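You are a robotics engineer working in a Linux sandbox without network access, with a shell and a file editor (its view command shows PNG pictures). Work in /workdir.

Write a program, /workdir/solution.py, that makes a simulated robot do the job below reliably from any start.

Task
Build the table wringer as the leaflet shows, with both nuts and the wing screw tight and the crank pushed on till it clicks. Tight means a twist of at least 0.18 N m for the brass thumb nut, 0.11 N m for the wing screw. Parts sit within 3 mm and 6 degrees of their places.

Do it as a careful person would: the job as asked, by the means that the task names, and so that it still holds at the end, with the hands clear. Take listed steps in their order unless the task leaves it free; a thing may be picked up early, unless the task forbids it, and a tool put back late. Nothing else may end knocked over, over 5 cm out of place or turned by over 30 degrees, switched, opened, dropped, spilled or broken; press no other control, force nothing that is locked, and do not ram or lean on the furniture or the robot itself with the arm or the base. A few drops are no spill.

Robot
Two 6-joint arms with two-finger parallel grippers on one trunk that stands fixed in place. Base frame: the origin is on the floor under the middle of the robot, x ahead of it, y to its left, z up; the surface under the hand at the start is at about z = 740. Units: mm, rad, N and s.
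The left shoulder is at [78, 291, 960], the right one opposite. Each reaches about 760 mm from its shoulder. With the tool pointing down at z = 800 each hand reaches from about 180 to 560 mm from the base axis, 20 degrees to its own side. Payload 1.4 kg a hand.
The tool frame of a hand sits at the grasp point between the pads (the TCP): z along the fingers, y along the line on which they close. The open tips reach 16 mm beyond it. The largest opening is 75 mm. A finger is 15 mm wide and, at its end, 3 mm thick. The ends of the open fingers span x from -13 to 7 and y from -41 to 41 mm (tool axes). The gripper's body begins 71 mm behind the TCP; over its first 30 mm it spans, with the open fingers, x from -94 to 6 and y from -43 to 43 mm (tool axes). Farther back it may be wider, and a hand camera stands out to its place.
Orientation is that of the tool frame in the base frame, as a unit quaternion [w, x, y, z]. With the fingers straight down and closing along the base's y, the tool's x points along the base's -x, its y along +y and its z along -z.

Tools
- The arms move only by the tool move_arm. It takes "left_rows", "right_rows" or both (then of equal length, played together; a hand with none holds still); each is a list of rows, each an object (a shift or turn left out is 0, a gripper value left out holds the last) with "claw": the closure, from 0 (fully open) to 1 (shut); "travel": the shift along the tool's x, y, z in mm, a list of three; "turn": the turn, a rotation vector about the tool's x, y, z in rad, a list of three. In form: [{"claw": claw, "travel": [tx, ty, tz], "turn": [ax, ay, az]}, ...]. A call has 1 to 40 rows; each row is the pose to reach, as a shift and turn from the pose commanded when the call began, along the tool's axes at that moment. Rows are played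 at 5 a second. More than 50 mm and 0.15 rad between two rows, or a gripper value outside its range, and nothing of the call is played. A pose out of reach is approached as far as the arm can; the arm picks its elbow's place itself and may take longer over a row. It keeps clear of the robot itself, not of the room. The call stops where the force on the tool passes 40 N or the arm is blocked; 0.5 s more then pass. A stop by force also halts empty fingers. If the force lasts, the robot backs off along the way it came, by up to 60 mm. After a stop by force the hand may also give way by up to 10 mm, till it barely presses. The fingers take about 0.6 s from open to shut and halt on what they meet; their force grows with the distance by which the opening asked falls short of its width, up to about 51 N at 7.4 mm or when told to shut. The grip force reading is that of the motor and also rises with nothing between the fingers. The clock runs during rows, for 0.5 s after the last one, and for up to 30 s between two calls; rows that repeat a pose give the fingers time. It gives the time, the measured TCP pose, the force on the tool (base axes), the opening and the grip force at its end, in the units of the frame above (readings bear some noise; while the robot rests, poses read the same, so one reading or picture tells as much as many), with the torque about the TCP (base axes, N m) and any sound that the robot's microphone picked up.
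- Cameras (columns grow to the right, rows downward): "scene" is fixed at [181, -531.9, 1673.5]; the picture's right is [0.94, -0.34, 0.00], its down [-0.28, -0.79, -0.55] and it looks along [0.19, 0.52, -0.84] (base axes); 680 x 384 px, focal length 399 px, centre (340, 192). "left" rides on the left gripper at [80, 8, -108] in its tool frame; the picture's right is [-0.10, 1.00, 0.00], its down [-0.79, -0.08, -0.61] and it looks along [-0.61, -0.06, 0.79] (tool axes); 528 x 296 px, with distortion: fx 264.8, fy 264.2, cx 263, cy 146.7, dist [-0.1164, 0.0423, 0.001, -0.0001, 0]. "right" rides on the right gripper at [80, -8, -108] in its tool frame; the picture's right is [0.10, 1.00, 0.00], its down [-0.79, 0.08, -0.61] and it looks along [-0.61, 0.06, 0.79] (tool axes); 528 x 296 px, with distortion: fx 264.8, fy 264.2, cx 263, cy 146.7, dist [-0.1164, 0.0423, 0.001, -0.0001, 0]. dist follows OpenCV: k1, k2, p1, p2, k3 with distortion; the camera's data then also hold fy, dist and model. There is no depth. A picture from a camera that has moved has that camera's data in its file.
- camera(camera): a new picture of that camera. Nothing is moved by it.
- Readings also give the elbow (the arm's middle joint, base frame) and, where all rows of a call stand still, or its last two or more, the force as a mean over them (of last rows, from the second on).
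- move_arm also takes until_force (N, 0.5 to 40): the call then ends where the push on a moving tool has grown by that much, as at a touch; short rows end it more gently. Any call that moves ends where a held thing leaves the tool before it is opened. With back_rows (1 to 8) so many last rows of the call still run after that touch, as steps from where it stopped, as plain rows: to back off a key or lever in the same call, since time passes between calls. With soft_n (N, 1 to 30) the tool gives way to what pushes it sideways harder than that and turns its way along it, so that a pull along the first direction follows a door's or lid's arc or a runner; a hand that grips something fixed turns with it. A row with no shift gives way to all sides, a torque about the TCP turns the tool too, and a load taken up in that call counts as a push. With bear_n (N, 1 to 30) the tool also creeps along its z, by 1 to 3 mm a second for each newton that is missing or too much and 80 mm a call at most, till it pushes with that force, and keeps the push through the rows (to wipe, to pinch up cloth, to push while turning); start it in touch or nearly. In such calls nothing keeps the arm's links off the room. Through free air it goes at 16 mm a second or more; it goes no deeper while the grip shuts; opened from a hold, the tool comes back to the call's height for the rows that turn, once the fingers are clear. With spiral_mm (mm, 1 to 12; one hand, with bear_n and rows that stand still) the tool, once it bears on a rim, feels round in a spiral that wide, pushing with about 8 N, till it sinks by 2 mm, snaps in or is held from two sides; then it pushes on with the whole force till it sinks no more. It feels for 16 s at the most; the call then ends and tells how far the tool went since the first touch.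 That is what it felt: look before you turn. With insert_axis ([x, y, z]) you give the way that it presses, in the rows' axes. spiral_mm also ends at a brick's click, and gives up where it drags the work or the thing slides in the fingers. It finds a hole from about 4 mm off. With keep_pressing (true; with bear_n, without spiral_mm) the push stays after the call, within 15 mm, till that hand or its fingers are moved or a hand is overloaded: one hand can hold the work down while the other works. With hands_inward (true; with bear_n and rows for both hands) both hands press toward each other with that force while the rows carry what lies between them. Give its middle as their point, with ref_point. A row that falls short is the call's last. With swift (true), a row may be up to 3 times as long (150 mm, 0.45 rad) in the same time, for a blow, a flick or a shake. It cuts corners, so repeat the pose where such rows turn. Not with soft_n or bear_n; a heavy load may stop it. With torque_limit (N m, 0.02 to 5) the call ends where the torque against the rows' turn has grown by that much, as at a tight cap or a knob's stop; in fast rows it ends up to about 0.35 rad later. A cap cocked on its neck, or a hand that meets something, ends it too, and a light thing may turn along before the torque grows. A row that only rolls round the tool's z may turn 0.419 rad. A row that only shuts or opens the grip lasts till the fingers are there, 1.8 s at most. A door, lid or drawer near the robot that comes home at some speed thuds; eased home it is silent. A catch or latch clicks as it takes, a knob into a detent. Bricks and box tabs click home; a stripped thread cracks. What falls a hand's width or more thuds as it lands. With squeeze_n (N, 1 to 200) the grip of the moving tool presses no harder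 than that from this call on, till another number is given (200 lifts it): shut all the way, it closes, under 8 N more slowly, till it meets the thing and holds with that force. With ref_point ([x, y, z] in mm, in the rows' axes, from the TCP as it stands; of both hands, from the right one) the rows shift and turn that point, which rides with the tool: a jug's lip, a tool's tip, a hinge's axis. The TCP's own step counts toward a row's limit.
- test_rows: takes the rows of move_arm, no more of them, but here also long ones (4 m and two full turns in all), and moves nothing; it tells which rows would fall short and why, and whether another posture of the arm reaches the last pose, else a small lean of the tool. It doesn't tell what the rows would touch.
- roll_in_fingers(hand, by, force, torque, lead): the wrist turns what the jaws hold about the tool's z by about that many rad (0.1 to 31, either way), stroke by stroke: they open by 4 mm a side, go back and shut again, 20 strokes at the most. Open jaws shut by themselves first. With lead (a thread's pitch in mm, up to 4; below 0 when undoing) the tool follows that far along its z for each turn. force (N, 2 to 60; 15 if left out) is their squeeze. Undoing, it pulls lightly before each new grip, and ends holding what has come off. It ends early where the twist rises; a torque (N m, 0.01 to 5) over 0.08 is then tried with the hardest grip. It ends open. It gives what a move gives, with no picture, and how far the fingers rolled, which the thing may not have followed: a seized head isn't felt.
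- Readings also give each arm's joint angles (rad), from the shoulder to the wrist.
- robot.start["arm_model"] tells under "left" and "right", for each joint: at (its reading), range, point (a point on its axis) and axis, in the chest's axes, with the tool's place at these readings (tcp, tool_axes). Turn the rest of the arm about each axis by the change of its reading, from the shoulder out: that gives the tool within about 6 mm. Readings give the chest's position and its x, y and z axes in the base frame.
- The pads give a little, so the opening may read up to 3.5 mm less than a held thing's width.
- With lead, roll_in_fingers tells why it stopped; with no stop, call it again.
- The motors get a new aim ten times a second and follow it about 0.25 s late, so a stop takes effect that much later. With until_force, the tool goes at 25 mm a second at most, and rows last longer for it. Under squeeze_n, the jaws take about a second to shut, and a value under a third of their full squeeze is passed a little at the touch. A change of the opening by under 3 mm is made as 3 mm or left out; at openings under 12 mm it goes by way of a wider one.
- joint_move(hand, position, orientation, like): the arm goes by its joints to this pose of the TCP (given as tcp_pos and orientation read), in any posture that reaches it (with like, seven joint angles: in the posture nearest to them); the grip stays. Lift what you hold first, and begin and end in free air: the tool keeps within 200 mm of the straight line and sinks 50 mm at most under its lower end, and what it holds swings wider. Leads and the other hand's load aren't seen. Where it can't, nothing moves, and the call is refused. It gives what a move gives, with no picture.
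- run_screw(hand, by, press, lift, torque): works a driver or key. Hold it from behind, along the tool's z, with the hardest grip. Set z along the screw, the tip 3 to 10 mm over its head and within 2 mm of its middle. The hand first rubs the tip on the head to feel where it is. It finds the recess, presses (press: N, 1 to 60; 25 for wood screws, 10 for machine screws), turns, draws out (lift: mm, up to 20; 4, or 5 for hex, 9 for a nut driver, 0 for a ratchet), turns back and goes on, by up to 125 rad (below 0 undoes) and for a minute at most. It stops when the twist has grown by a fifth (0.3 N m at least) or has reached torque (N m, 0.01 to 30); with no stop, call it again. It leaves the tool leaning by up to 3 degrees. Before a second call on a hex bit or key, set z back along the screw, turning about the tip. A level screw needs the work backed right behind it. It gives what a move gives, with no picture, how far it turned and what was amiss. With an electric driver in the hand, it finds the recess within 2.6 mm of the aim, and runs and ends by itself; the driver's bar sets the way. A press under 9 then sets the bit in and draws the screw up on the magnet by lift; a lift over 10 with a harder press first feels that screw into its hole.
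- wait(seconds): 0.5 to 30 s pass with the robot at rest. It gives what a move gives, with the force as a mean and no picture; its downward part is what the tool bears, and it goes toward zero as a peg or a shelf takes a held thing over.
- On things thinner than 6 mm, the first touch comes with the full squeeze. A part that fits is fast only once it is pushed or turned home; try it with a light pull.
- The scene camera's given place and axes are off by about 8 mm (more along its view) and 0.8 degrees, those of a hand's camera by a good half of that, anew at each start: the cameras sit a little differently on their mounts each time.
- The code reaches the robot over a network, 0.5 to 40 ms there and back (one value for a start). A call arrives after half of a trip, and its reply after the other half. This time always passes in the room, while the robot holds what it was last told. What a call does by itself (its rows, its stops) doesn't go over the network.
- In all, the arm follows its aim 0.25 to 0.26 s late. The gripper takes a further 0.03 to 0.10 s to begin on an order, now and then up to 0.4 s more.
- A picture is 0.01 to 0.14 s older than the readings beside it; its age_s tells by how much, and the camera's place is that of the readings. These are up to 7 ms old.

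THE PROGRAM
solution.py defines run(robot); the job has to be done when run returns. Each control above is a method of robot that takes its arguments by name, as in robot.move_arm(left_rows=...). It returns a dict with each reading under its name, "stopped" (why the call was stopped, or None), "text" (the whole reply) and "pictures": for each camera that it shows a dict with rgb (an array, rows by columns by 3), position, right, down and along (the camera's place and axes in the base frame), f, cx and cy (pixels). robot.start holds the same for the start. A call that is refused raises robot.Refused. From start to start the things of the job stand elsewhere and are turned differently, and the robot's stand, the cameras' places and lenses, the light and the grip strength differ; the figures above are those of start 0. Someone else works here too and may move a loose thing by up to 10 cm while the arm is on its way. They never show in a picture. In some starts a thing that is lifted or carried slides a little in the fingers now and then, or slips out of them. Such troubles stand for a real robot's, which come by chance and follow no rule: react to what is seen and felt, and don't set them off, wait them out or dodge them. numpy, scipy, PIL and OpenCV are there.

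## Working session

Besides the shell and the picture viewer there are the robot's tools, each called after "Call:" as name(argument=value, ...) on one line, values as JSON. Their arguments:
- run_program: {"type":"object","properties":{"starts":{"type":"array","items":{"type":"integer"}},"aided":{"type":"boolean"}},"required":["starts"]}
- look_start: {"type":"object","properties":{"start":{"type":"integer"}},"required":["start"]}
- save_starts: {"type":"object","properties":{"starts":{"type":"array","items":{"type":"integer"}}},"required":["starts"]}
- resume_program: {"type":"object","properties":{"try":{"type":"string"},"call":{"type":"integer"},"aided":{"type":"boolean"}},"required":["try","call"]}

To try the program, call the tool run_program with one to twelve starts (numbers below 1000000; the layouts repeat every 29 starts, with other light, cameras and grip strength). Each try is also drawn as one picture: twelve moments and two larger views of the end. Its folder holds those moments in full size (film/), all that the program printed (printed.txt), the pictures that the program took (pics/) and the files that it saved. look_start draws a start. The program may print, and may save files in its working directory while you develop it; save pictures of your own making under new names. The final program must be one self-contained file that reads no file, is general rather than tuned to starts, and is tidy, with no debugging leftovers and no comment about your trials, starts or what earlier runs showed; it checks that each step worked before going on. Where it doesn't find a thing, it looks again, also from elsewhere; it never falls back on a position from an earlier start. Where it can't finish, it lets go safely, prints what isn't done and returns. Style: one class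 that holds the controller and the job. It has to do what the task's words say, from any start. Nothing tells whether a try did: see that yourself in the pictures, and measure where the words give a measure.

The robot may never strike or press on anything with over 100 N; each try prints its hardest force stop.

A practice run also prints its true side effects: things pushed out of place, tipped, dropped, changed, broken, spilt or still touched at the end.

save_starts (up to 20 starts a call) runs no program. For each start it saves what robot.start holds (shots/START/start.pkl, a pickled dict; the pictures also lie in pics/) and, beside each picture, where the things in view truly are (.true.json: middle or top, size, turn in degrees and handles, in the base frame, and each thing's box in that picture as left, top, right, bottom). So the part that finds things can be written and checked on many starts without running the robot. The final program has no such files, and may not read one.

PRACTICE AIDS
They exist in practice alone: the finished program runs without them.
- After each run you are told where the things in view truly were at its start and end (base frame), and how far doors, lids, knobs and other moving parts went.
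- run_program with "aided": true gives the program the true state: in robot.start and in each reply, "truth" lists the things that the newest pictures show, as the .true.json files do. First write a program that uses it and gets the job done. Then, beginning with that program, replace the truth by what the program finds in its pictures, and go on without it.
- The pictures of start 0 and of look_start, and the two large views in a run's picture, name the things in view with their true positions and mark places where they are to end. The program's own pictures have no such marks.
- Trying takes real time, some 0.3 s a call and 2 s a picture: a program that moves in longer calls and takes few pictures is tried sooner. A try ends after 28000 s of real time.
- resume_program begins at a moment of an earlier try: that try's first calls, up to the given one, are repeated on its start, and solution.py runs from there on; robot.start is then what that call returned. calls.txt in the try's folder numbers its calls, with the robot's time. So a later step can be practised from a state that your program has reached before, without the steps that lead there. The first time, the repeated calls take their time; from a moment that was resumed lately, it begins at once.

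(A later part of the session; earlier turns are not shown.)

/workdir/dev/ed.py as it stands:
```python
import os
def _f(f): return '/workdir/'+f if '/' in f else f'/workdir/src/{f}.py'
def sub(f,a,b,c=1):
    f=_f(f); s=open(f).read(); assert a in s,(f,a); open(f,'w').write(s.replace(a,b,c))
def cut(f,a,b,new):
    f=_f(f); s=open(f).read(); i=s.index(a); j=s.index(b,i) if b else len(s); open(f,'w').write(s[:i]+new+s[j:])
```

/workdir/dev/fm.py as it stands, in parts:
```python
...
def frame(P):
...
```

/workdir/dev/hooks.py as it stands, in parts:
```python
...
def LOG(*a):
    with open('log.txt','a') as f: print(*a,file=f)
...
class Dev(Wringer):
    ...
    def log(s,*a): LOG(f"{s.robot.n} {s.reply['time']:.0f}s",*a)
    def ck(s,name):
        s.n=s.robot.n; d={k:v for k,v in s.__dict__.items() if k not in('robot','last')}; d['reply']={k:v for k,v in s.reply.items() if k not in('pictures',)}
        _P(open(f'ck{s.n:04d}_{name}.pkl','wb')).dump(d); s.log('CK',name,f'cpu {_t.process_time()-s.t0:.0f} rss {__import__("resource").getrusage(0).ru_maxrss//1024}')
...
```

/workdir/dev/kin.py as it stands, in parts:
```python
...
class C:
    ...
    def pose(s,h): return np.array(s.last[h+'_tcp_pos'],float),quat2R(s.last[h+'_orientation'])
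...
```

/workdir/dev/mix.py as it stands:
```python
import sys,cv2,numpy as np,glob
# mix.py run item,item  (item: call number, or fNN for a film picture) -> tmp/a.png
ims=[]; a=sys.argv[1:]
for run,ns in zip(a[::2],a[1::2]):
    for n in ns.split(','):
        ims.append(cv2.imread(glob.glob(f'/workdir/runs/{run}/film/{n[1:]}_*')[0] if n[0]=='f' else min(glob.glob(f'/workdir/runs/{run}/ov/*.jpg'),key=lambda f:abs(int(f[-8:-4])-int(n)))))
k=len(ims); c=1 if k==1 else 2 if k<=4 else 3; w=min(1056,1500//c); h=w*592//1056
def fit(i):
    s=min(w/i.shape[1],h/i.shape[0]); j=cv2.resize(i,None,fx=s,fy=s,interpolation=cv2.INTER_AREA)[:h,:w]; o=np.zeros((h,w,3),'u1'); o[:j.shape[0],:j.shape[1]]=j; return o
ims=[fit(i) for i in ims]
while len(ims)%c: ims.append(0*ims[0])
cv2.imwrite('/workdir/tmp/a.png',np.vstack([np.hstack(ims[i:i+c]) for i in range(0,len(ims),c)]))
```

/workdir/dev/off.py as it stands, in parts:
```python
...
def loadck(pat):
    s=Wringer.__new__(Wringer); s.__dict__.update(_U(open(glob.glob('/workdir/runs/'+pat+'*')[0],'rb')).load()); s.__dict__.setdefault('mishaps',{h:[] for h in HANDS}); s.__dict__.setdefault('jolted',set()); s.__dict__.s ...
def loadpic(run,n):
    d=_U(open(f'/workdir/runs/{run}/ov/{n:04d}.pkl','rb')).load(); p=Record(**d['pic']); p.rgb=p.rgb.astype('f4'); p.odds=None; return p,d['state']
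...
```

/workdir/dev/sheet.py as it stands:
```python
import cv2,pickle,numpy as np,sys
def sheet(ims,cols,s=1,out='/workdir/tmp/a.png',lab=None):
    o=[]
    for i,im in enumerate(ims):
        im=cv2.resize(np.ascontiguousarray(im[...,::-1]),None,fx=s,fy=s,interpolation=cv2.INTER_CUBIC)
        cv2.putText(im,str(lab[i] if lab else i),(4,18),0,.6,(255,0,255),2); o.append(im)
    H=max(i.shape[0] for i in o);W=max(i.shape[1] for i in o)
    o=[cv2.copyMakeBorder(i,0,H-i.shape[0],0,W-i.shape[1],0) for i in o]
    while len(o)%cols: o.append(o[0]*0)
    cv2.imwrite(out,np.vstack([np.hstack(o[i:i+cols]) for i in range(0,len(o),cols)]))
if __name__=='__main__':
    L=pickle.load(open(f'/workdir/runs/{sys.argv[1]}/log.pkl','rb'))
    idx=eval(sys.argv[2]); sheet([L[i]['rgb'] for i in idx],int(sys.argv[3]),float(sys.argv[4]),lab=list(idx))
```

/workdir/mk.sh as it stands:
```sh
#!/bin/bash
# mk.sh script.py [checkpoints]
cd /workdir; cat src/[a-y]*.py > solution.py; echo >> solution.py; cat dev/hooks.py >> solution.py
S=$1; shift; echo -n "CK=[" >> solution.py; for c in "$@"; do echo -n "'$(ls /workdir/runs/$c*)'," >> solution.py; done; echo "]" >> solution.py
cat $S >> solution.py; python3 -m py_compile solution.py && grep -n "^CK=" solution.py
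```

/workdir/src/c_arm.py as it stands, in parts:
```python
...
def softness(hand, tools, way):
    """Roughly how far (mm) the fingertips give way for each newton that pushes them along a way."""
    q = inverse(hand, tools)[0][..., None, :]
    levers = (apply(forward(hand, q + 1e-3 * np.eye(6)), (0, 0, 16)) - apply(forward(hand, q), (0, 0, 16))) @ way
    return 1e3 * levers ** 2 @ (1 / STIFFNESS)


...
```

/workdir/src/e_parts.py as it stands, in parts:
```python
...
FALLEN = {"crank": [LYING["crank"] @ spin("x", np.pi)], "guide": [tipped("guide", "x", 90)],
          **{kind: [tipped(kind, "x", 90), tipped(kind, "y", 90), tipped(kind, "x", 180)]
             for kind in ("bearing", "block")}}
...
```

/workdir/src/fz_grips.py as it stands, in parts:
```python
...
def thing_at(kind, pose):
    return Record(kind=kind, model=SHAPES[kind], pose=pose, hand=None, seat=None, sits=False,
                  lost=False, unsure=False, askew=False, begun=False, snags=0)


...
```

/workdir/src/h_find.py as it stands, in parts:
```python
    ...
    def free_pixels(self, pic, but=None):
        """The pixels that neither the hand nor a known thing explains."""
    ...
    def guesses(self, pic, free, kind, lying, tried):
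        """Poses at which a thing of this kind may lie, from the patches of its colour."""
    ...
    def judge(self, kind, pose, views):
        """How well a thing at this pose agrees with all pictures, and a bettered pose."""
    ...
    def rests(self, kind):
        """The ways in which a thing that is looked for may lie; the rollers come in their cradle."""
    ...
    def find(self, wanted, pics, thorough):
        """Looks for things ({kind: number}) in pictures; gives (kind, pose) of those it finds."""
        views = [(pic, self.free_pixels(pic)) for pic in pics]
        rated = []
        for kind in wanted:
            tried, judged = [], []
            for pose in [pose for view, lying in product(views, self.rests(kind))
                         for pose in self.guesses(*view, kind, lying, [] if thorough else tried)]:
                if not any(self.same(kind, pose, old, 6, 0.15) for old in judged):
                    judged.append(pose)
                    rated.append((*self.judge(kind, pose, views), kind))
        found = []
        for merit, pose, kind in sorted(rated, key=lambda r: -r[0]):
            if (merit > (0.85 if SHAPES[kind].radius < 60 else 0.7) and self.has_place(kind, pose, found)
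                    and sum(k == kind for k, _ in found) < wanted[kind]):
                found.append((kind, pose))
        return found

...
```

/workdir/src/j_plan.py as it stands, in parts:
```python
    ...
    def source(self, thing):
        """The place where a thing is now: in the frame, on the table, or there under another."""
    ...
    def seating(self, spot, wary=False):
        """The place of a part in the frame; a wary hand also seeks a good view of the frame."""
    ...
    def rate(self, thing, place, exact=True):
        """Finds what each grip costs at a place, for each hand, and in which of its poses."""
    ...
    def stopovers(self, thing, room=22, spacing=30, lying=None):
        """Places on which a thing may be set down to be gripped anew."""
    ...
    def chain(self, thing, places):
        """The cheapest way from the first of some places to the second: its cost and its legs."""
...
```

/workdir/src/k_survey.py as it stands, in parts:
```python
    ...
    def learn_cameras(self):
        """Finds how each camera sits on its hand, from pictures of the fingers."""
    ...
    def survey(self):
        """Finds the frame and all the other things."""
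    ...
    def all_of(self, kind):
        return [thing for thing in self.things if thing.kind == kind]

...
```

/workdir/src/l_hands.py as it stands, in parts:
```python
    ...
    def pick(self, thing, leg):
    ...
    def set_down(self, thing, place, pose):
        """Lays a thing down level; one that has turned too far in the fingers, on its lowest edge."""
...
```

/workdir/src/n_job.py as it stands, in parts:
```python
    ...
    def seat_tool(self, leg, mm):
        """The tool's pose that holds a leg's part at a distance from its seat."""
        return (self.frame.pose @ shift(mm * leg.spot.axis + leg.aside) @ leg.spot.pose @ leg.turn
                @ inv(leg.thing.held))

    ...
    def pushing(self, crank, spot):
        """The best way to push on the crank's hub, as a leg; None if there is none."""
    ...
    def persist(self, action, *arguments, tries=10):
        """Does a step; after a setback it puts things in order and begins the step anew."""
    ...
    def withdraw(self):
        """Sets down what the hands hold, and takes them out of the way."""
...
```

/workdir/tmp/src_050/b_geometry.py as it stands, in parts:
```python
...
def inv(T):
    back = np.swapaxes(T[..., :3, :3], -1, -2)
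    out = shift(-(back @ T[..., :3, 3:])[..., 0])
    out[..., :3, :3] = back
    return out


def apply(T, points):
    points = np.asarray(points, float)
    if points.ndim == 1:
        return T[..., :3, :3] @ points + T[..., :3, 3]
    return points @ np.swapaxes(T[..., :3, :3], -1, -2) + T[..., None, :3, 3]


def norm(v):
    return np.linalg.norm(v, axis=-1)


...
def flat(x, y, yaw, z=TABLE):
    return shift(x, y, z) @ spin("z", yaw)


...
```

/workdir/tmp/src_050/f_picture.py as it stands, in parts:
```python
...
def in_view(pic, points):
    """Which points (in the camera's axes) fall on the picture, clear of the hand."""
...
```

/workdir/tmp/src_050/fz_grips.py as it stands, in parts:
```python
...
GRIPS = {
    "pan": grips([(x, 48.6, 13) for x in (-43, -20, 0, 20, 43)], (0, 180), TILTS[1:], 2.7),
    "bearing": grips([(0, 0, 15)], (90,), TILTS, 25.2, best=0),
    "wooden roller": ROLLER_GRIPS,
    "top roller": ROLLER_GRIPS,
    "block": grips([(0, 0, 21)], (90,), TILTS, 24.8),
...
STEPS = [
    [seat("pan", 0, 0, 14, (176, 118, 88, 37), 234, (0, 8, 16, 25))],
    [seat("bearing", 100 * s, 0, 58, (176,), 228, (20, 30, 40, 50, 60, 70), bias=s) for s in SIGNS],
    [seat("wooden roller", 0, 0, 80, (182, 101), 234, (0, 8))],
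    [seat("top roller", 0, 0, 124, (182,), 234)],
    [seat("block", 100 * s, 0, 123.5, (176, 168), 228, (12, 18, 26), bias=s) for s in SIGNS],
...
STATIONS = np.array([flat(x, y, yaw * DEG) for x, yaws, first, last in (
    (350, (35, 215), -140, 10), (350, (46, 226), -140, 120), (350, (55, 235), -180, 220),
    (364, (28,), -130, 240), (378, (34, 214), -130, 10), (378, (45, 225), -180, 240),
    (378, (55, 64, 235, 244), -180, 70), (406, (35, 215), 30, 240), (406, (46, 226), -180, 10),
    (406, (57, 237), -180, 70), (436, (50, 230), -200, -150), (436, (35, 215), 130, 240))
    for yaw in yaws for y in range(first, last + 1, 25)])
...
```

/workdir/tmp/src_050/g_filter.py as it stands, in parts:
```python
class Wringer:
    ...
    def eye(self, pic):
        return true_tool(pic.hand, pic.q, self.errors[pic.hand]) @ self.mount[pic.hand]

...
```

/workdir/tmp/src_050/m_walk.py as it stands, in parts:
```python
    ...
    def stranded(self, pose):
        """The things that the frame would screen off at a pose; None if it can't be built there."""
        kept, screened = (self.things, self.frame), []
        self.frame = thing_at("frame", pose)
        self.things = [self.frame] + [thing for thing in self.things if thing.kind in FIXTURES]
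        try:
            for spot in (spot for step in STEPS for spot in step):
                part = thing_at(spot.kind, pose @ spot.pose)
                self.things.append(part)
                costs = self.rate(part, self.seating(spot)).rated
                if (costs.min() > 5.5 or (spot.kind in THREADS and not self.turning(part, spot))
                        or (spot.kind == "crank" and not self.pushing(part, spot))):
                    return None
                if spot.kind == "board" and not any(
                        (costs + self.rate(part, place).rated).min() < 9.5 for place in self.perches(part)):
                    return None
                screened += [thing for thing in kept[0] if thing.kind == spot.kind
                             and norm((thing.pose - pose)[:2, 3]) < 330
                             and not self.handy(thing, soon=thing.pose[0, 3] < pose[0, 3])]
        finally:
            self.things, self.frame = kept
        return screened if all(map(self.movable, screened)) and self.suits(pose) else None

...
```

```bash
cd /workdir; export OMP_NUM_THREADS=1; cat > tmp/e52.py <<'EOF'
from ed import *
cut('m_walk','''                if spot.kind == "board" and not any(''','''                screened +=''','')
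EOF
PYTHONPATH=dev python3 tmp/e52.py
cat > tmp/stat2.py <<'EOF'
exec(open('/workdir/dev/off.py').read())
s=loadck('050_start290/ck*screw'); seated=[t for t in s.things if t.seat]; F0=s.frame.pose.copy(); s.things=[s.frame]+seated
rel=[inv(F0)@t.pose for t in s.things]; out=[]
for F in STATIONS[::3]:
    for t,r in zip(s.things,rel): t.pose=F@r
    row=[]
    for spot in STEPS[-3]:
        part=thing_at('board',F@spot.pose); p=s.rate(part,s.seating(spot)); side,k=np.unravel_index(p.rated.argmin(),p.rated.shape)
        row+=[p.rated.min(),GRIPS['board'].tilts[k],np.degrees(np.arccos(p.poses[p.best[side,k]][2,2]))]
    cr=thing_at('crank',F@STEPS[-1][0].pose); leg=s.pushing(cr,STEPS[-1][0])
    row+=[softness(leg.hand,s.seat_tool(leg,0),F[:3,0]),leg.hand=='left'] if leg else [9,9]
    out.append(row)
out=np.array(out); print(np.percentile(out,[0,25,50,75,90,100],axis=0)); print((out[:,[0,3]]>5.5).mean(0))
EOF
python3 tmp/stat2.py &
cat > tmp/fall2.py <<'EOF'
exec(open('/workdir/dev/off.py').read())
import collections; D=collections.defaultdict(list)
for run in ('050_start290','050_start294','050_start298','045_start283'):
  s=loadck(run+'/ck*survey'); N=sorted(int(f[-8:-4]) for f in glob.glob(f'runs/{run}/ov/*.pkl'))
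  for n in [n for n in N if 50<n<420][::5]:
    pic,st=loadpic(run,n); s.things=st['things']; s.errors=st['errors']; s.frame=(s.all_of("frame")+[None])[0]
    for th in s.things:
        if th.kind in RIGHTING and not (th.seat or th.hand or th.lost) and in_view(pic,apply(inv(s.eye(pic))@th.pose,th.model.corners)).all() and norm((s.eye(pic)-th.pose)[:3,3])<400:
            th.lost=True; pic.odds=None; view=(pic,s.free_pixels(pic)); M=[]
            for l in s.rests(th.kind):
                M.append(max([0]+[s.judge(th.kind,p,[view])[0] for p in s.guesses(*view,th.kind,l,[]) if norm(apply(p,th.model.middle)-apply(th.pose,th.model.middle))<20]))
            th.lost=False
            if max(M)>.85: D[th.kind].append(M[0]-np.array(M[1:]))
for k,v in D.items(): print(k,len(v)); print(np.percentile(v,[0,5,15,50],axis=0))
EOF
python3 tmp/fall2.py; wait
```

```text
bearing 14
[[-0.42 -0.01 -0.01]
 [ 0.    0.17  0.05]
 [ 0.26  0.52  0.15]
 [ 0.39  0.7   0.21]]
guide 6
[[0.1 ]
 [0.11]
 [0.14]
 [0.33]]
block 7
[[-0.09 -0.08 -0.12]
 [-0.04 -0.02 -0.09]
 [ 0.06  0.09 -0.02]
 [ 0.21  0.41  0.16]]
[[ 0.45  0.   19.    0.85  0.   19.    0.5   0.  ]
 [ 0.45  0.   19.    0.85  0.   19.    1.41  0.  ]
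 [ 0.45  0.   19.    0.86 10.   19.    2.85  1.  ]
 [ 0.78 20.   19.    1.34 20.   19.    3.28  1.  ]
 [ 0.99 30.   22.    1.46 30.   22.    3.86  1.  ]
 [ 1.24 30.   22.    2.07 38.   22.    5.68  1.  ]]
[0. 0.]
```

```bash
cd /workdir; cat > tmp/e53.py <<'EOF'
from ed import *
sub('h_find','''                    rated.append((*self.judge(kind, pose, views), kind))
''','''                    merit, pose = self.judge(kind, pose, views)
                    rated.append((merit - 0.15 * (kind in RIGHTING and pose[2, 2] < 0.7), pose, kind))
''')
EOF
PYTHONPATH=dev python3 tmp/e53.py
cat > dev/s30.py <<'EOF'
def topple(s,th,k):
    global grips_for
    old=grips_for; grips_for=lambda t: RIGHTING[t.kind]
    try:
        src=s.rate(th,s.source(th)); P=[s.rate(th,p,False) for p in s.stopovers(th,35,30,FALLEN[th.kind][k])]
        P.sort(key=lambda p:(p.rated+src.rated).min())
        for p in P[:12]:
            c,legs=s.chain(th,[src,s.rate(th,p)])
            if legs: break
        s.log('TOPPLE',th.kind,k,c)
        s.pick(th,legs[0]); s.set_down(th,p,p.poses[legs[0].last])
        th.lost=True; th.pose=flat(*th.pose[:2,3],0)
    except Exception: LOG(_tb.format_exc())
    grips_for=old; s.persist(lambda: None); s.log('FOUND AS',th.pose[2,:3],th.pose[:3,3])
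def script(s):
    s.learn_cameras(); s.survey(); s.ck('survey'); s.persist(s.place_frame); s.ck('placed')
    odd=int(abs(s.robot.start['left_tcp_pos'][0])*10)%2
    for kind,k in (('bearing',1),('guide',0)) if odd else (('block',0),('bearing',0)):
        topple(s,min(s.all_of(kind),key=s.pick_cost),k)
    L=[sp for st in STEPS for sp in st]
    for sp in L:
        if sp.kind=='spring':
            lead=s.lead_in
            def off(leg): leg.spot.bias=leg.aside=np.array([7.-14*odd,0,0]); r=lead(leg); leg.spot.bias=np.zeros(3); del s.lead_in; return r
            s.lead_in=off
        s.persist(s.install,sp)
    for sp in STEPS[-3][:1]+STEPS[-2]: s.persist(s.review,sp)
    s.log('DONE'); s.withdraw(); print('BUILT')
EOF
./mk.sh dev/s30.py; for i in 293 297 299; do python3 - <<EOF
import pickle,glob
f=glob.glob('/workdir/runs/050_start$i/pics/*left.json'); print($i,sorted(f)[:1])
EOF
done
```

```text
3271:CK=[]
293 ['/workdir/runs/050_start293/pics/000_left.json']
297 ['/workdir/runs/050_start297/pics/000_left.json']
299 ['/workdir/runs/050_start299/pics/000_left.json']
```

Call:
run_program(starts=[297,299])

```text
start 297: the program ran to its end; ended at 2149 s after 1207 calls; force stops 0; side effects: none; picture: runs/051_start297/film.png
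truly, at the start (base frame, mm): wringer frame middle [465.0, 65.0, 849.0], turned -68.0 degrees; drip pan middle [318.0, 445.0, 750.0], turned -88.0 degrees; bronze bearing middle [250.0, 306.0, 751.0], turned -148.0 degrees; pressure block middle [261.0, -222.0, 753.0], turned -66.0 degrees; bronze bearing middle [243.0, 167.0, 751.0], turned -76.0 degrees; pressure block middle [286.0, 238.0, 753.0], turned -2.0 degrees; wooden roller middle [434.0, 364.0, 770.0], turned 0.0 degrees; top roller middle [516.0, 374.0, 770.0], turned -180.0 degrees; leaf spring middle [276.0, 2.0, 750.0], turned -89.0 degrees; top beam middle [201.0, -37.0, 750.0], turned -93.0 degrees; steel collar middle [491.0, -321.0, 746.0], turned 152.0 degrees; feed board middle [380.0, -196.0, 746.0], turned -106.0 degrees; cloth guide middle [623.0, -133.0, 751.0], turned -52.0 degrees; feed board middle [488.0, -208.0, 746.0], turned -82.0 degrees; cloth guide middle [635.0, -230.0, 751.0], turned 28.0 degrees; brass thumb nut middle [466.0, -452.0, 748.0], turned 137.0 degrees
truly, at the end (base frame, mm): wringer frame middle [367.0, 92.0, 849.0], turned -135.0 degrees; drip pan middle [364.0, 88.0, 764.0], turned -135.0 degrees; pressure block middle [294.0, 18.0, 876.0], turned -135.0 degrees; leaf spring middle [365.0, 88.0, 895.0], turned -135.0 degrees; top beam middle [365.0, 88.0, 926.0], turned -134.0 degrees; feed board middle [405.0, 47.0, 834.0], turned -135.0 degrees; cloth guide middle [365.0, 172.0, 851.0], turned -127.0 degrees; feed board middle [322.0, 128.0, 834.0], turned -135.0 degrees; cloth guide middle [281.0, 87.0, 851.0], turned -167.0 degrees; brass thumb nut middle [446.0, 148.0, 952.0], turned 39.0 degrees; brass thumb nut middle [282.0, 29.0, 952.0], turned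 146.0 degrees; wing screw middle [365.0, 88.0, 937.0], turned 35.0 degrees; crank middle [256.0, -20.0, 790.0], turned -44.0 degrees; screw stand middle [355.0, -325.0, 759.0], turned -90.0 degrees; roller rest middle [475.0, 374.0, 747.0], turned -90.0 degrees
Setback: the pan slipped in the fingers.
Setback: the spring does not sit in its place.
Setback: the right hand finds no clear way.
Setback: the crank slipped in the fingers.
BUILT

start 299: the program ran to its end; ended at 2339 s after 1148 calls; force stops 0; side effects: none; picture: runs/051_start299/film.png
truly, at the start (base frame, mm): wringer frame middle [516.0, 275.0, 849.0], turned 175.0 degrees; drip pan middle [342.0, 596.0, 750.0], turned -89.0 degrees; bronze bearing middle [286.0, 463.0, 751.0], turned -97.0 degrees; pressure block middle [353.0, 63.0, 753.0], turned -45.0 degrees; bronze bearing middle [640.0, 442.0, 751.0], turned -82.0 degrees; pressure block middle [558.0, 145.0, 753.0], turned -118.0 degrees; wooden roller middle [480.0, 604.0, 770.0], turned 3.0 degrees; top roller middle [562.0, 617.0, 770.0], turned -177.0 degrees; leaf spring middle [346.0, 314.0, 750.0], turned -88.0 degrees; top beam middle [250.0, 312.0, 750.0], turned -92.0 degrees; steel collar middle [295.0, 155.0, 746.0], turned 139.0 degrees; feed board middle [460.0, 6.0, 746.0], turned -95.0 degrees; cloth guide middle [558.0, -153.0, 751.0], turned 161.0 degrees; steel collar middle [639.0, 46.0, 746.0], turned 59.0 degrees; feed board middle [277.0, 38.0, 746.0], turned -90.0 degrees; cloth guide middle [490.0, -139.0, 751.0], turned 153.0 degrees
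truly, at the end (base frame, mm): wringer frame middle [414.0, 86.0, 849.0], turned 78.0 degrees; drip pan middle [415.0, 92.0, 764.0], turned 78.0 degrees; pressure block middle [394.0, -8.0, 876.0], turned 78.0 degrees; wooden roller middle [418.0, 101.0, 820.0], turned 168.0 degrees; top roller middle [414.0, 89.0, 864.0], turned 168.0 degrees; leaf spring middle [415.0, 91.0, 895.0], turned 78.0 degrees; top beam middle [416.0, 90.0, 926.0], turned -102.0 degrees; steel collar middle [452.0, 185.0, 938.0], turned 141.0 degrees; feed board middle [529.0, -283.0, 756.0], turned -79.0 degrees; cloth guide middle [558.0, -153.0, 751.0], turned 161.0 degrees; steel collar middle [379.0, -4.0, 938.0], turned -33.0 degrees; feed board middle [386.0, -293.0, 746.0], turned 152.0 degrees; cloth guide middle [490.0, -139.0, 751.0], turned 153.0 degrees; brass thumb nut middle [506.0, -318.0, 748.0], turned -140.0 degrees; brass thumb nut middle [564.0, -65.0, 748.0], turned -26.0 degrees; wing screw middle [671.0, -123.0, 748.0], turned -180.0 degrees
Setback: the spring does not sit in its place.
Setback: the nut is not where it was.
Setback: not found: nut.
Setback: not found: nut.
Setback: not found: nut.
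Setback: not found: nut.
Setback: not found: nut.
Setback: not found: nut.
Setback: not found: nut.
Setback: not found: nut.
Setback: not found: nut.
CRASH <run_path>.Setback: not found: nut
```

```bash
cd /workdir; for r in 297 299; do echo == $r; grep -n "TOPPLE\|FOUND AS\|zz [-0]\|PINS\|SETBACK\|GAUGE.*\(spring\|board\)\|Error\|snap\|left the" runs/051_start$r/log.txt | cut -c1-190; done; awk '/INSTALL board/,/INSTALL guide/' runs/051_start297/log.txt | grep -v "meas" | cut -c1-200
```

```text
== 297
59:122 266s TOPPLE block 0 inf
64:IndexError: list index out of range
66:122 266s FOUND AS [0. 0. 1.] [273.6 236.8 740. ]
67:122 266s TOPPLE bearing 0 inf
72:IndexError: list index out of range
74:122 266s FOUND AS [0. 0. 1.] [236.3 305.4 740. ]
82:133 302s   > move_arm | stopped in row 6 (left hand): the held thing left the tool; the commanded pose is now the measured one
84:134 303s SETBACK the pan slipped in the fingers
263:484 847s   GAUGE 484 spring [ 5.4 -1.3  4.2] True 0.89/195 [  0.4  -0.3 179.7]
265:487 854s   GAUGE 487 spring [ 4.  -2.8 -0.2] True 0.90/204 [  -1.2   -0.2 -179.2]
266:487 854s SETBACK the spring does not sit in its place
280:520 906s   GAUGE 520 spring [ 0.1 -1.7 -4.9] True 0.94/188 [  0.1  -0.3 179.8]
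433:861 1534s PLAN screw right cost 5.3 tilt -50 zz 0.0>1.00 at [ 0.   2.3 53.4] [ 688.6 -345.   747.8] -> [351.9  87.1 907. ] cpu 0.1
474:983 1792s   > move_arm | stopped in row 2 (left hand): the held thing left the tool; the commanded pose is now the measured one
475:984 1794s   > move_arm | stopped in row 2 (left hand): the held thing left the tool; the commanded pose is now the measured one
501:1039 1864s   PINS True [-60.1  -0.9  -8.6  59.9  -1.3  -6.1] zz 19.3 F [-8.1, -5.8, 3.3]
504:1042 1868s   GAUGE 1042 board [ 0.1 -0.4  0.5] True 0.98/248 [  0.1  -0.1 179.9]
526:1064 1904s   PINS True [-59.8   1.   -7.5  60.2   1.2  -7.6] zz 19.3 F [-0.7, 0.1, 3.5]
529:1067 1908s   GAUGE 1067 board [ 1.6 -0.  -0.3] True 0.99/126 [  -0.1    0.1 -179.8]
582:1139 2023s SETBACK the right hand finds no clear way
588:1147 2050s   > move_arm | stopped in row 6 (right hand): the held thing left the tool; the commanded pose is now the measured one
590:1148 2051s SETBACK the crank slipped in the fingers
608:1191 2115s   > move_arm | heard: snap
612:1194 2117s   GAUGE 1194 board None False 0.00/0 0.00/0 [  0.  -0. 180.]
615:1198 2131s   GAUGE 1198 board [-0.3 -0.2 -2.3] True 0.93/223 [  1.1  -1.1 179.7]
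== 299
104:170 321s TOPPLE block 0 16.738439971518446
116:192 374s FOUND AS [0. 1. 0.] [250.7  17.1 753.6]
117:192 374s TOPPLE bearing 0 inf
122:IndexError: list index out of range
124:192 374s FOUND AS [0. 0. 1.] [288.1 457.8 740. ]
255:465 762s PLAN block right cost 5.6 tilt -41 zz 0.0>1.00 at [ 0.   2.  20.3] [251.6  17.5 753.6] -> [387.3 -14.1 881.5] cpu 0.1
287:538 868s   GAUGE 538 spring [6.5 0.9 2.9] True 0.81/202 [  -0.4   -0.1 -179.7]
289:542 880s   GAUGE 542 spring [5.1 0.  0.4] True 0.99/223 [  0.1  -0.2 179.7]
290:542 880s SETBACK the spring does not sit in its place
304:574 927s   GAUGE 574 spring [0.5 0.9 0.9] True 0.84/208 [   0.1   -0.2 -179.9]
373:677 1077s SETBACK the nut is not where it was
1014 1830s INSTALL board [ 0.  57.6 88. ]
1014 1830s PLAN board right cost 3.6 tilt 10 zz 1.0>0.95 at [-30.1   0.   11. ] [ 369.5 -197.1  740. ] -> [393.   46.9 830.7] cpu 0.2
1015 1835s   ARRIVAL left [-13.8  -5.2  -1. ]
1020 1844s   appr calls 2 miss [-0.5 -1.1  0.6] F [-0.5, -0.5, 3.6]
1021 1846s   shut 49.0 [-5.8, -1.3, 3.2]
1023 1848s   load 1023 board share 0.97 n 161 w 49.0 [-1.   0.1  0.5] [-0.1 -0.1  0.1]
1025 1851s   load 1025 board share 0.99 n 159 w 49.0 [-1.6  0.1  0.7] [-0.2  4.6  0.1]
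1029 1855s   load 1029 board share 0.99 n 159 w 49.0 [-0.1 -0.   0.3] [ 0.  -0.1 -0. ]
1037 1863s   creep to 4.7 True 0.4,-1.5,21.4 0.2,-1.2,10.7 0.1,-1.1,8.7 -0.1,-1.6,7.5 -0.0,-2.2,6.8 0.4,-1.8,4.3 F [-0.2, -0.9, 5.2]
1038 1864s   creep to 2.7 True 0.4,-1.8,4.3 0.2,-1.0,1.4 F [-8.1, -5.8, 3.3]
1039 1864s   load 1039 board share 1.00 n 162 w 49.0 [0.7 0.  0.4] [ 0.1 -3.6 -0.2]
1039 1864s   PINS True [-60.1  -0.9  -8.6  59.9  -1.3  -6.1] zz 19.3 F [-8.1, -5.8, 3.3]
1042 1868s   GAUGE 1042 board [ 0.1 -0.4  0.5] True 0.98/248 [  0.1  -0.1 179.9]
1042 1868s CK board cpu 160 rss 503
1042 1868s INSTALL board [  0.  -57.6  88. ]
1042 1868s PLAN board right cost 4.5 tilt 20 zz 1.0>0.95 at [-30.2   0.   11. ] [ 477.4 -208.4  740. ] -> [310.8 127.5 849.7] cpu 0.3
1047 1876s   appr calls 2 miss [0.3 0.6 1.6] F [-1.0, -0.9, 2.6]
1048 1878s   shut 49.0 [-6.7, -0.4, 3.3]
1050 1880s   load 1050 board share 0.96 n 157 w 49.0 [-0.4 -0.   1. ] [-0.1  0.2  0.1]
1050 1880s   route cpu 2.3 rows None
1050 1880s   route cpu 2.3 rows None
1050 1880s   route cpu 2.0 rows 30
1052 1894s   load 1052 board share 0.97 n 157 w 49.0 [-0.2  0.   1.1] [-0.   0.2  0.1]
1056 1898s   load 1056 board share 0.98 n 157 w 49.0 [-0.2  0.   1.1] [-0.1  0.2  0.1]
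1062 1904s   creep to 23.7 True 0.7,-0.7,38.2 -0.6,-0.2,32.1 -0.2,-0.5,31.7 0.0,0.2,27.9 -0.1,1.1,25.3 0.1,1.3,24.5 F [0.5, -0.7, 2.8]
1063 1904s   creep to 21.7 True 0.1,1.3,24.5 0.3,1.1,21.9 F [-0.7, 0.1, 3.5]
1064 1904s   load 1064 board share 0.95 n 156 w 49.0 [-0.2  0.   1.2] [-0.2 -0.2  0.1]
1064 1904s   PINS True [-59.8   1.   -7.5  60.2   1.2  -7.6] zz 19.3 F [-0.7, 0.1, 3.5]
1067 1908s   GAUGE 1067 board [ 1.6 -0.  -0.3] True 0.99/126 [  -0.1    0.1 -179.8]
1067 1908s CK board cpu 168 rss 503
1067 1908s INSTALL guide [ 60.  -57.6 100. ]
1198 2131s INSTALL board [ 0.  57.6 88. ]
1198 2131s CK board cpu 195 rss 503
1199 2131s   GAUGE 1199 guide None False 0.00/0 0.00/0 0.00/0 [  0.   0. -60.]
1201 2134s   GAUGE 1201 guide [-0.1 -0.3  0.7] True 0.97/67 [  0.3   0.5 -60. ]
1201 2134s INSTALL guide [ 60.  -57.6 100. ]
```

```bash
cd /workdir; awk '/INSTALL nut/,0' runs/051_start299/log.txt | cut -c1-200 | head -50; grep -n "TUG\|tugged\|PLAN nut\|PLAN board" runs/051_start299/log.txt | cut -c1-200
```

```text
670 1063s INSTALL nut [100.  -16.5 204. ]
670 1063s PLAN nut right cost 2.5 tilt 10 zz 1.0>1.00 at [ 0.3  0.  11. ] [ 464.8 -262.4  740. ] -> [280. 120. 740.] cpu 0.5
670 1063s PLAN nut left cost 2.9 tilt -20 zz 1.0>1.00 at [-0.7  0.  11.1] [280. 120. 740.] -> [448.2 177.3 944. ] cpu 0.5
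673 1068s   meas 673 nut share 0.03 n 81 sur 0 BAD [-0.2 -0.2 -0. ] [-0.  0. -0.]
673 1068s   meas 673 nut share 0.05 n 81 sur 0 BAD [ 1.3 -0.9  0.1] [-0. -0. -0.]
675 1072s   meas 675 nut share 0.02 n 78 sur 0 BAD [ 0.3 -0.3  0. ] [-0. -0. -0.]
675 1072s   meas 675 nut share 0.02 n 78 sur 0 BAD [ 0.4 -0.3  0. ] [-0. -0. -0.]
677 1077s SETBACK the nut is not where it was
677 1077s RECOVER
679 1080s   meas 679 frame share 0.89 n 50 sur 0  [-0.5  0.6 -0.3] [0.1 0.  0. ]
681 1084s   meas 681 frame share 0.97 n 15 sur 0  [-0.3 -0.  -0.2] [ 0.  0. -0.]
685 1091s   meas 685 frame share 0.81 n 78 sur 2  [-0.9 -1.7 -0.1] [-0.1  0.  -0.1]
687 1094s   meas 687 frame share 0.94 n 290 sur 1  [ 0.  -0.4 -0.2] [-0.1  0.  -0. ]
687 1094s   meas 687 beam share 1.00 n 11 sur 0 BAD [-0.1  0.1  0.1] [-0. -0.  0.]
693 1110s   meas 693 frame share 0.66 n 85 sur 1  [ 0.5 -0.3 -0.2] [0.1 0.  0. ]
696 1118s   meas 696 frame share 0.87 n 136 sur 2  [-2.   1.2 -1.2] [ 0.1  0.2 -0. ]
699 1126s   meas 699 frame share 0.81 n 213 sur 3  [-0.9  2.5  0.3] [ 0.1  0.1 -0.1]
708 1154s   meas 708 frame share 0.71 n 330 sur 0  [-0.1  0.4 -0.4] [ 0.1 -0.  -0. ]
721 1190s   meas 721 frame share 0.85 n 170 sur 1  [0.5 0.1 0.3] [-0.1  0.  -0. ]
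726 1204s   meas 726 frame share 0.90 n 320 sur 1  [-0.7  0.4  0.4] [-0.   0.1 -0. ]
726 1204s   meas 726 beam share 0.00 n 0 sur 0 BAD [0. 0. 0.] [0. 0. 0.]
728 1210s   meas 728 frame share 0.79 n 31 sur 0  [ 0.5 -0.5 -0.1] [-0. -0.  0.]
731 1217s RECOVER
736 1232s   meas 736 frame share 0.74 n 92 sur 3  [-0.2 -2.2  0.4] [-0.2 -0.  -0.1]
738 1235s   meas 738 frame share 0.81 n 27 sur 0  [-0.3  0.5 -0.4] [0. 0. 0.]
740 1238s   meas 740 frame share 0.65 n 138 sur 1  [-0.5  0.3 -0.5] [0.  0.1 0. ]
745 1250s   meas 745 frame share 0.95 n 68 sur 2  [1.4 0.2 0.1] [ 0.  -0.   0.2]
747 1255s   meas 747 frame share 0.81 n 35 sur 1  [ 0.9 -0.3  0. ] [ 0.  -0.1  0. ]
750 1264s   meas 750 frame share 0.90 n 158 sur 2  [-0.3 -0.8 -0.2] [-0.   0.1  0.1]
753 1272s   meas 753 frame share 0.68 n 65 sur 0  [-0.5  0.   0.1] [-0.   0.  -0.1]
767 1308s   meas 767 frame share 0.83 n 128 sur 2  [ 0.8  2.3 -0.3] [ 0.2 -0.   0.1]
769 1312s   meas 769 frame share 0.37 n 10 sur 0 BAD [-0.4 -0.  -0.5] [ 0.   0.1 -0. ]
772 1321s   meas 772 frame share 0.91 n 363 sur 1  [ 0.   0.3 -0.5] [0.1 0.1 0.1]
779 1340s   meas 779 frame share 0.93 n 284 sur 1  [ 0.4 -0.8  0.7] [-0.2  0.  -0.1]
783 1353s   meas 783 frame share 0.89 n 442 sur 1  [-0.9 -0.9 -0.1] [-0.1  0.1 -0.1]
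783 1353s   meas 783 beam share 1.00 n 10 sur 0 BAD [ 0.1  0.  -0.1] [ 0. -0. -0.]
783 1353s RECOVER
785 1358s   meas 785 frame share 0.87 n 268 sur 4  [-1.2 -1.8 -1.1] [ 0.   0.1 -0.2]
789 1367s   meas 789 frame share 0.83 n 364 sur 1  [-0.6  1.4 -0.5] [0.1 0.1 0.1]
793 1376s   meas 793 frame share 0.85 n 26 sur 0  [-0.4 -0.6 -0.4] [-0.1  0.  -0. ]
798 1390s   meas 798 frame share 0.94 n 242 sur 3  [-1.2  1.4 -0.5] [ 0.1  0.  -0. ]
800 1395s   meas 800 frame share 0.89 n 324 sur 2  [-0.1 -0.8 -0.7] [-0. -0.  0.]
803 1403s   meas 803 frame share 0.51 n 74 sur 0 BAD [-0.2  0.5 -0.3] [ 0.1  0.  -0. ]
803 1403s   meas 803 frame share 0.71 n 77 sur 0  [ 2.1 -0.3 -1.9] [ 0.1 -0.3  0.1]
808 1417s   meas 808 frame share 0.82 n 210 sur 1  [-0.7 -0.6  0.3] [-0.   0.1 -0. ]
808 1417s   meas 808 beam share 0.00 n 0 sur 0 BAD [0. 0. 0.] [0. 0. 0.]
815 1437s   meas 815 frame share 0.00 n 0 sur 0 BAD [0. 0. 0.] [0. 0. 0.]
818 1445s   meas 818 frame share 0.83 n 134 sur 1  [-0.8  0.8 -0.4] [ 0.1  0.1 -0. ]
821 1453s   meas 821 frame share 0.54 n 174 sur 3 BAD [ 0.5 -1.6  0.4] [-0.1 -0.1 -0.1]
821 1453s   meas 821 frame share 0.49 n 183 sur 5 BAD [-6.9  3.2 -4.2] [0.7 1.1 0.2]
31:58 106s PLAN board right cost 2.0 tilt 10 zz 1.0>1.00 at [-0.1  0.  11. ] [270.7  32.4 740. ] -> [ 370. -300.  740.] cpu 0.1
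38:75 136s PLAN board right cost 2.0 tilt 10 zz 1.0>1.00 at [-0.1  0.  11. ] [453.   -2.5 740. ] -> [ 520. -300.  740.] cpu 0.1
52:104 183s TUG block left pinch [553.9 135.2 740. ] way [-60.   0.   0.] z [ 24.  -9. -97.] y [34. 94.  0.] reach 0.195 tip [-0.1  0.3  9.4]
60:115 210s   tugged to [496.2 137.1 740. ] 73
367:670 1063s PLAN nut right cost 2.5 tilt 10 zz 1.0>1.00 at [ 0.3  0.  11. ] [ 464.8 -262.4  740. ] -> [280. 120. 740.] cpu 0.5
368:670 1063s PLAN nut left cost 2.9 tilt -20 zz 1.0>1.00 at [-0.7  0.  11.1] [280. 120. 740.] -> [448.2 177.3 944. ] cpu 0.5
```

```bash
cd /workdir; for r in 297 299; do ls -l --time-style=full-iso runs/051_start$r/{solution.py,ck*survey*,ck*placed*,ck*spring*,calls.txt,film.png} | awk '{print $7,$9}' | cut -c1-8,19-; done; uptime; sed -n 28,52p runs/051_start299/log.txt | cut -c1-180; sed -n 466,480p runs/051_start297/log.txt | cut -c1-180; sed -n 574,594p runs/051_start297/log.txt | cut -c1-180; python3 dev/mix.py 051_start299 84,88,673,675
```

```text
00:00:00 runs/051_start297/calls.txt
17:35:06 runs/051_start297/ck0044_survey.pkl
17:41:43 runs/051_start297/ck0122_placed.pkl
18:02:52 runs/051_start297/ck0520_spring.pkl
00:00:00 runs/051_start297/film.png
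17:33:26 runs/051_start297/solution.py
00:00:00 runs/051_start299/calls.txt
17:35:13 runs/051_start299/ck0044_survey.pkl
17:46:29 runs/051_start299/ck0170_placed.pkl
18:05:36 runs/051_start299/ck0574_spring.pkl
00:00:00 runs/051_start299/film.png
17:33:25 runs/051_start299/solution.py
 19:02:21 up 16:23,  0 users,  load average: 0.02, 0.05, 0.03
51 96s   load 51 spring share 1.00 n 64 w 11.6 [ 0.3  0.  -0.4] [-0.   1.4 -0.3]
53 99s   load 53 spring share 1.00 n 62 w 11.6 [ 0.1  0.  -0.1] [ 0.   0.7 -0.2]
58 106s   meas 58 spring share 1.00 n 109 sur 1  [ 3.   0.3 -0.2] [-0.  -0.  -0.2]
58 106s PLAN board right cost 2.0 tilt 10 zz 1.0>1.00 at [-0.1  0.  11. ] [270.7  32.4 740. ] -> [ 370. -300.  740.] cpu 0.1
63 117s   meas 63 board share 0.99 n 141 sur 0  [0.5 0.  0.3] [-0.  -0.1 -0.2]
65 121s   appr calls 2 miss [ 1.1 -0.1  0.5] F [-0.2, -1.1, 3.2]
66 122s   shut 49.2 [-0.6, -1.1, 3.6]
68 124s   load 68 board share 0.93 n 119 w 49.2 [-0.4  0.1 -0.9] [-0.1 -0.4  0.1]
70 129s   load 70 board share 0.97 n 119 w 49.2 [-0.2  0.1 -0.8] [-0.2 -0.5  0.1]
75 136s   meas 75 board share 0.97 n 141 sur 1  [-0.5 -2.1 -0.3] [0.  0.1 0.6]
75 136s PLAN board right cost 2.0 tilt 10 zz 1.0>1.00 at [-0.1  0.  11. ] [453.   -2.5 740. ] -> [ 520. -300.  740.] cpu 0.1
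78 143s   meas 78 board share 1.00 n 135 sur 1  [ 1.   0.8 -1.4] [ 0.1  0.1 -0. ]
80 147s   appr calls 2 miss [ 0.5 -1.2  0.9] F [-0.4, -0.9, 3.2]
81 149s   shut 49.2 [0.0, -0.2, 2.6]
83 151s   load 83 board share 0.93 n 121 w 49.2 [-1.4  0.1 -0.2] [-0.1 -0.6  0.2]
85 154s   load 85 board share 0.90 n 121 w 49.2 [-1.4  0.1  0. ] [-0.2 -0.7  0.2]
90 161s   meas 90 board share 0.51 n 155 sur 5 BAD [ 4.8 -5.   1.7] [-0.2 -0.1  1.1]
90 161s PLAN block right cost 2.0 tilt 10 zz 1.0>1.00 at [ 0.  0. 21.] [347.2  55.3 740. ] -> [ 370. -210.  740.] cpu 0.1
92 166s   meas 92 block share 0.90 n 114 sur 1  [-0.1 -1.5  1.4] [-0.2 -0.  -1. ]
94 169s   appr calls 2 miss [0.5 0.8 1.5] F [-1.8, -2.6, 2.4]
95 170s   shut 24.4 [-0.7, 0.9, 2.4]
97 173s   load 97 block share 0.97 n 98 w 24.4 [ 0.8  0.  -0.4] [ 0.   0.4 -0.1]
99 176s   load 99 block share 0.99 n 97 w 24.2 [ 0.7  0.1 -0.5] [ 0.1  0.8 -0.1]
104 183s   meas 104 block share 0.98 n 121 sur 1  [1.1 0.8 0.8] [-0.1 -0.   0.2]
104 183s TUG block left pinch [553.9 135.2 740. ] way [-60.   0.   0.] z [ 24.  -9. -97.] y [34. 94.  0.] reach 0.195 tip [-0.1  0.3  9.4]
949 1711s   meas 949 frame share 0.84 n 139 sur 1  [-0.2  0.3  0.8] [ 0.  -0.   0.1]
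949 1711s   meas 949 beam share 0.94 n 131 sur 2  [0.2 0.2 0.1] [ 0.  -0.  -0.1]
949 1711s   GAUGE 949 screw [ 1.4  0.1 -0.2] True 0.69/126 [   0.1   -0.6 -166.5]
952 1720s     end of stroke tq 0.12 F [3.4, -4.1, 2.6] 49.3
958 1737s     end of stroke tq 0.08 F [5.1, -4.5, 0.0] 49.6
964 1753s     end of stroke tq 0.09 F [6.1, -3.7, 0.4] 50.2
970 1769s     end of stroke tq 0.09 F [4.8, -4.9, 0.2] 50.2
975 1783s   > move_arm | stopped in row 28 (left hand): the torque grew by the amount asked; the commanded pose is now the measured one
983 1792s   > move_arm | stopped in row 2 (left hand): the held thing left the tool; the commanded pose is now the measured one
984 1794s   > move_arm | stopped in row 2 (left hand): the held thing left the tool; the commanded pose is now the measured one
999 1809s     end of stroke tq 0.21 F [-4.9, 4.4, -7.3] 14.7
1001 1810s   meas 1001 frame share 0.87 n 111 sur 1  [-0.6 -0.2  0.3] [-0.  0.  0.]
1001 1810s   meas 1001 beam share 0.73 n 137 sur 1  [ 0.3 -0.1 -0.3] [-0.  -0.  -0.1]
1001 1810s   GAUGE 1001 screw None True 0.38/101 [ 0.3 -0.2 87.6]
1005 1819s   > move_arm | stopped in row 3 (left hand): the torque grew by the amount asked; the commanded pose is now the measured one
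1139 2023s   meas 1139 beam share 0.82 n 146 sur 21  [0.3 1.3 0.2] [-0.1  0.  -0.2]
1139 2023s   GAUGE 1139 guide [ 0.4  0.  -1.1] True 1.00/64 [  0.   0. -45.]
1139 2023s CK guide cpu 177 rss 503
1139 2023s INSTALL crank [118.5   0.   80. ]
1139 2023s PLAN crank right cost 7.6 tilt -10 zz 1.0>0.77 at [15.4 21.5  3. ] [ 184.9 -334.9  751.9] -> [268.8   2.7 820. ] cpu 1.8
1139 2023s   route cpu 2.2 rows None
1139 2023s   route cpu 1.9 rows None
1139 2023s   route cpu 2.0 rows None
1139 2023s SETBACK the right hand finds no clear way
1139 2023s INSTALL crank [118.5   0.   80. ]
1139 2023s PLAN crank right cost 7.6 tilt -10 zz 1.0>0.77 at [15.4 21.5  3. ] [ 184.9 -334.9  751.9] -> [268.8   2.7 820. ] cpu 1.8
1143 2042s   meas 1143 crank share 0.89 n 125 sur 0  [-0.4 -0.2 -0.2] [-0.   0.  -0.6]
1145 2046s   appr calls 2 miss [-0.3 -0.3  0.7] F [1.3, 1.2, 0.0]
1146 2048s   shut 7.4 [-1.2, 1.2, 2.4]
1147 2050s   > move_arm | stopped in row 6 (right hand): the held thing left the tool; the commanded pose is now the measured one
1148 2051s   shut 0.0 [0.9, 0.2, -0.8]
1148 2051s SETBACK the crank slipped in the fingers
1148 2051s RECOVER
1151 2053s   meas 1151 frame share 0.70 n 108 sur 1  [-0.8 -1.4  0.5] [-0.1  0.   0.1]
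1153 2059s   meas 1151 crank share 0.90 n 185 sur 0  [-0.   0.  -0.2] [ 0. -0. -0.]
1153 2059s   meas 1153 crank share 0.90 n 240 sur 3  [1.9 1.3 0.1] [ 0.1 -0.1 -0.1]
```

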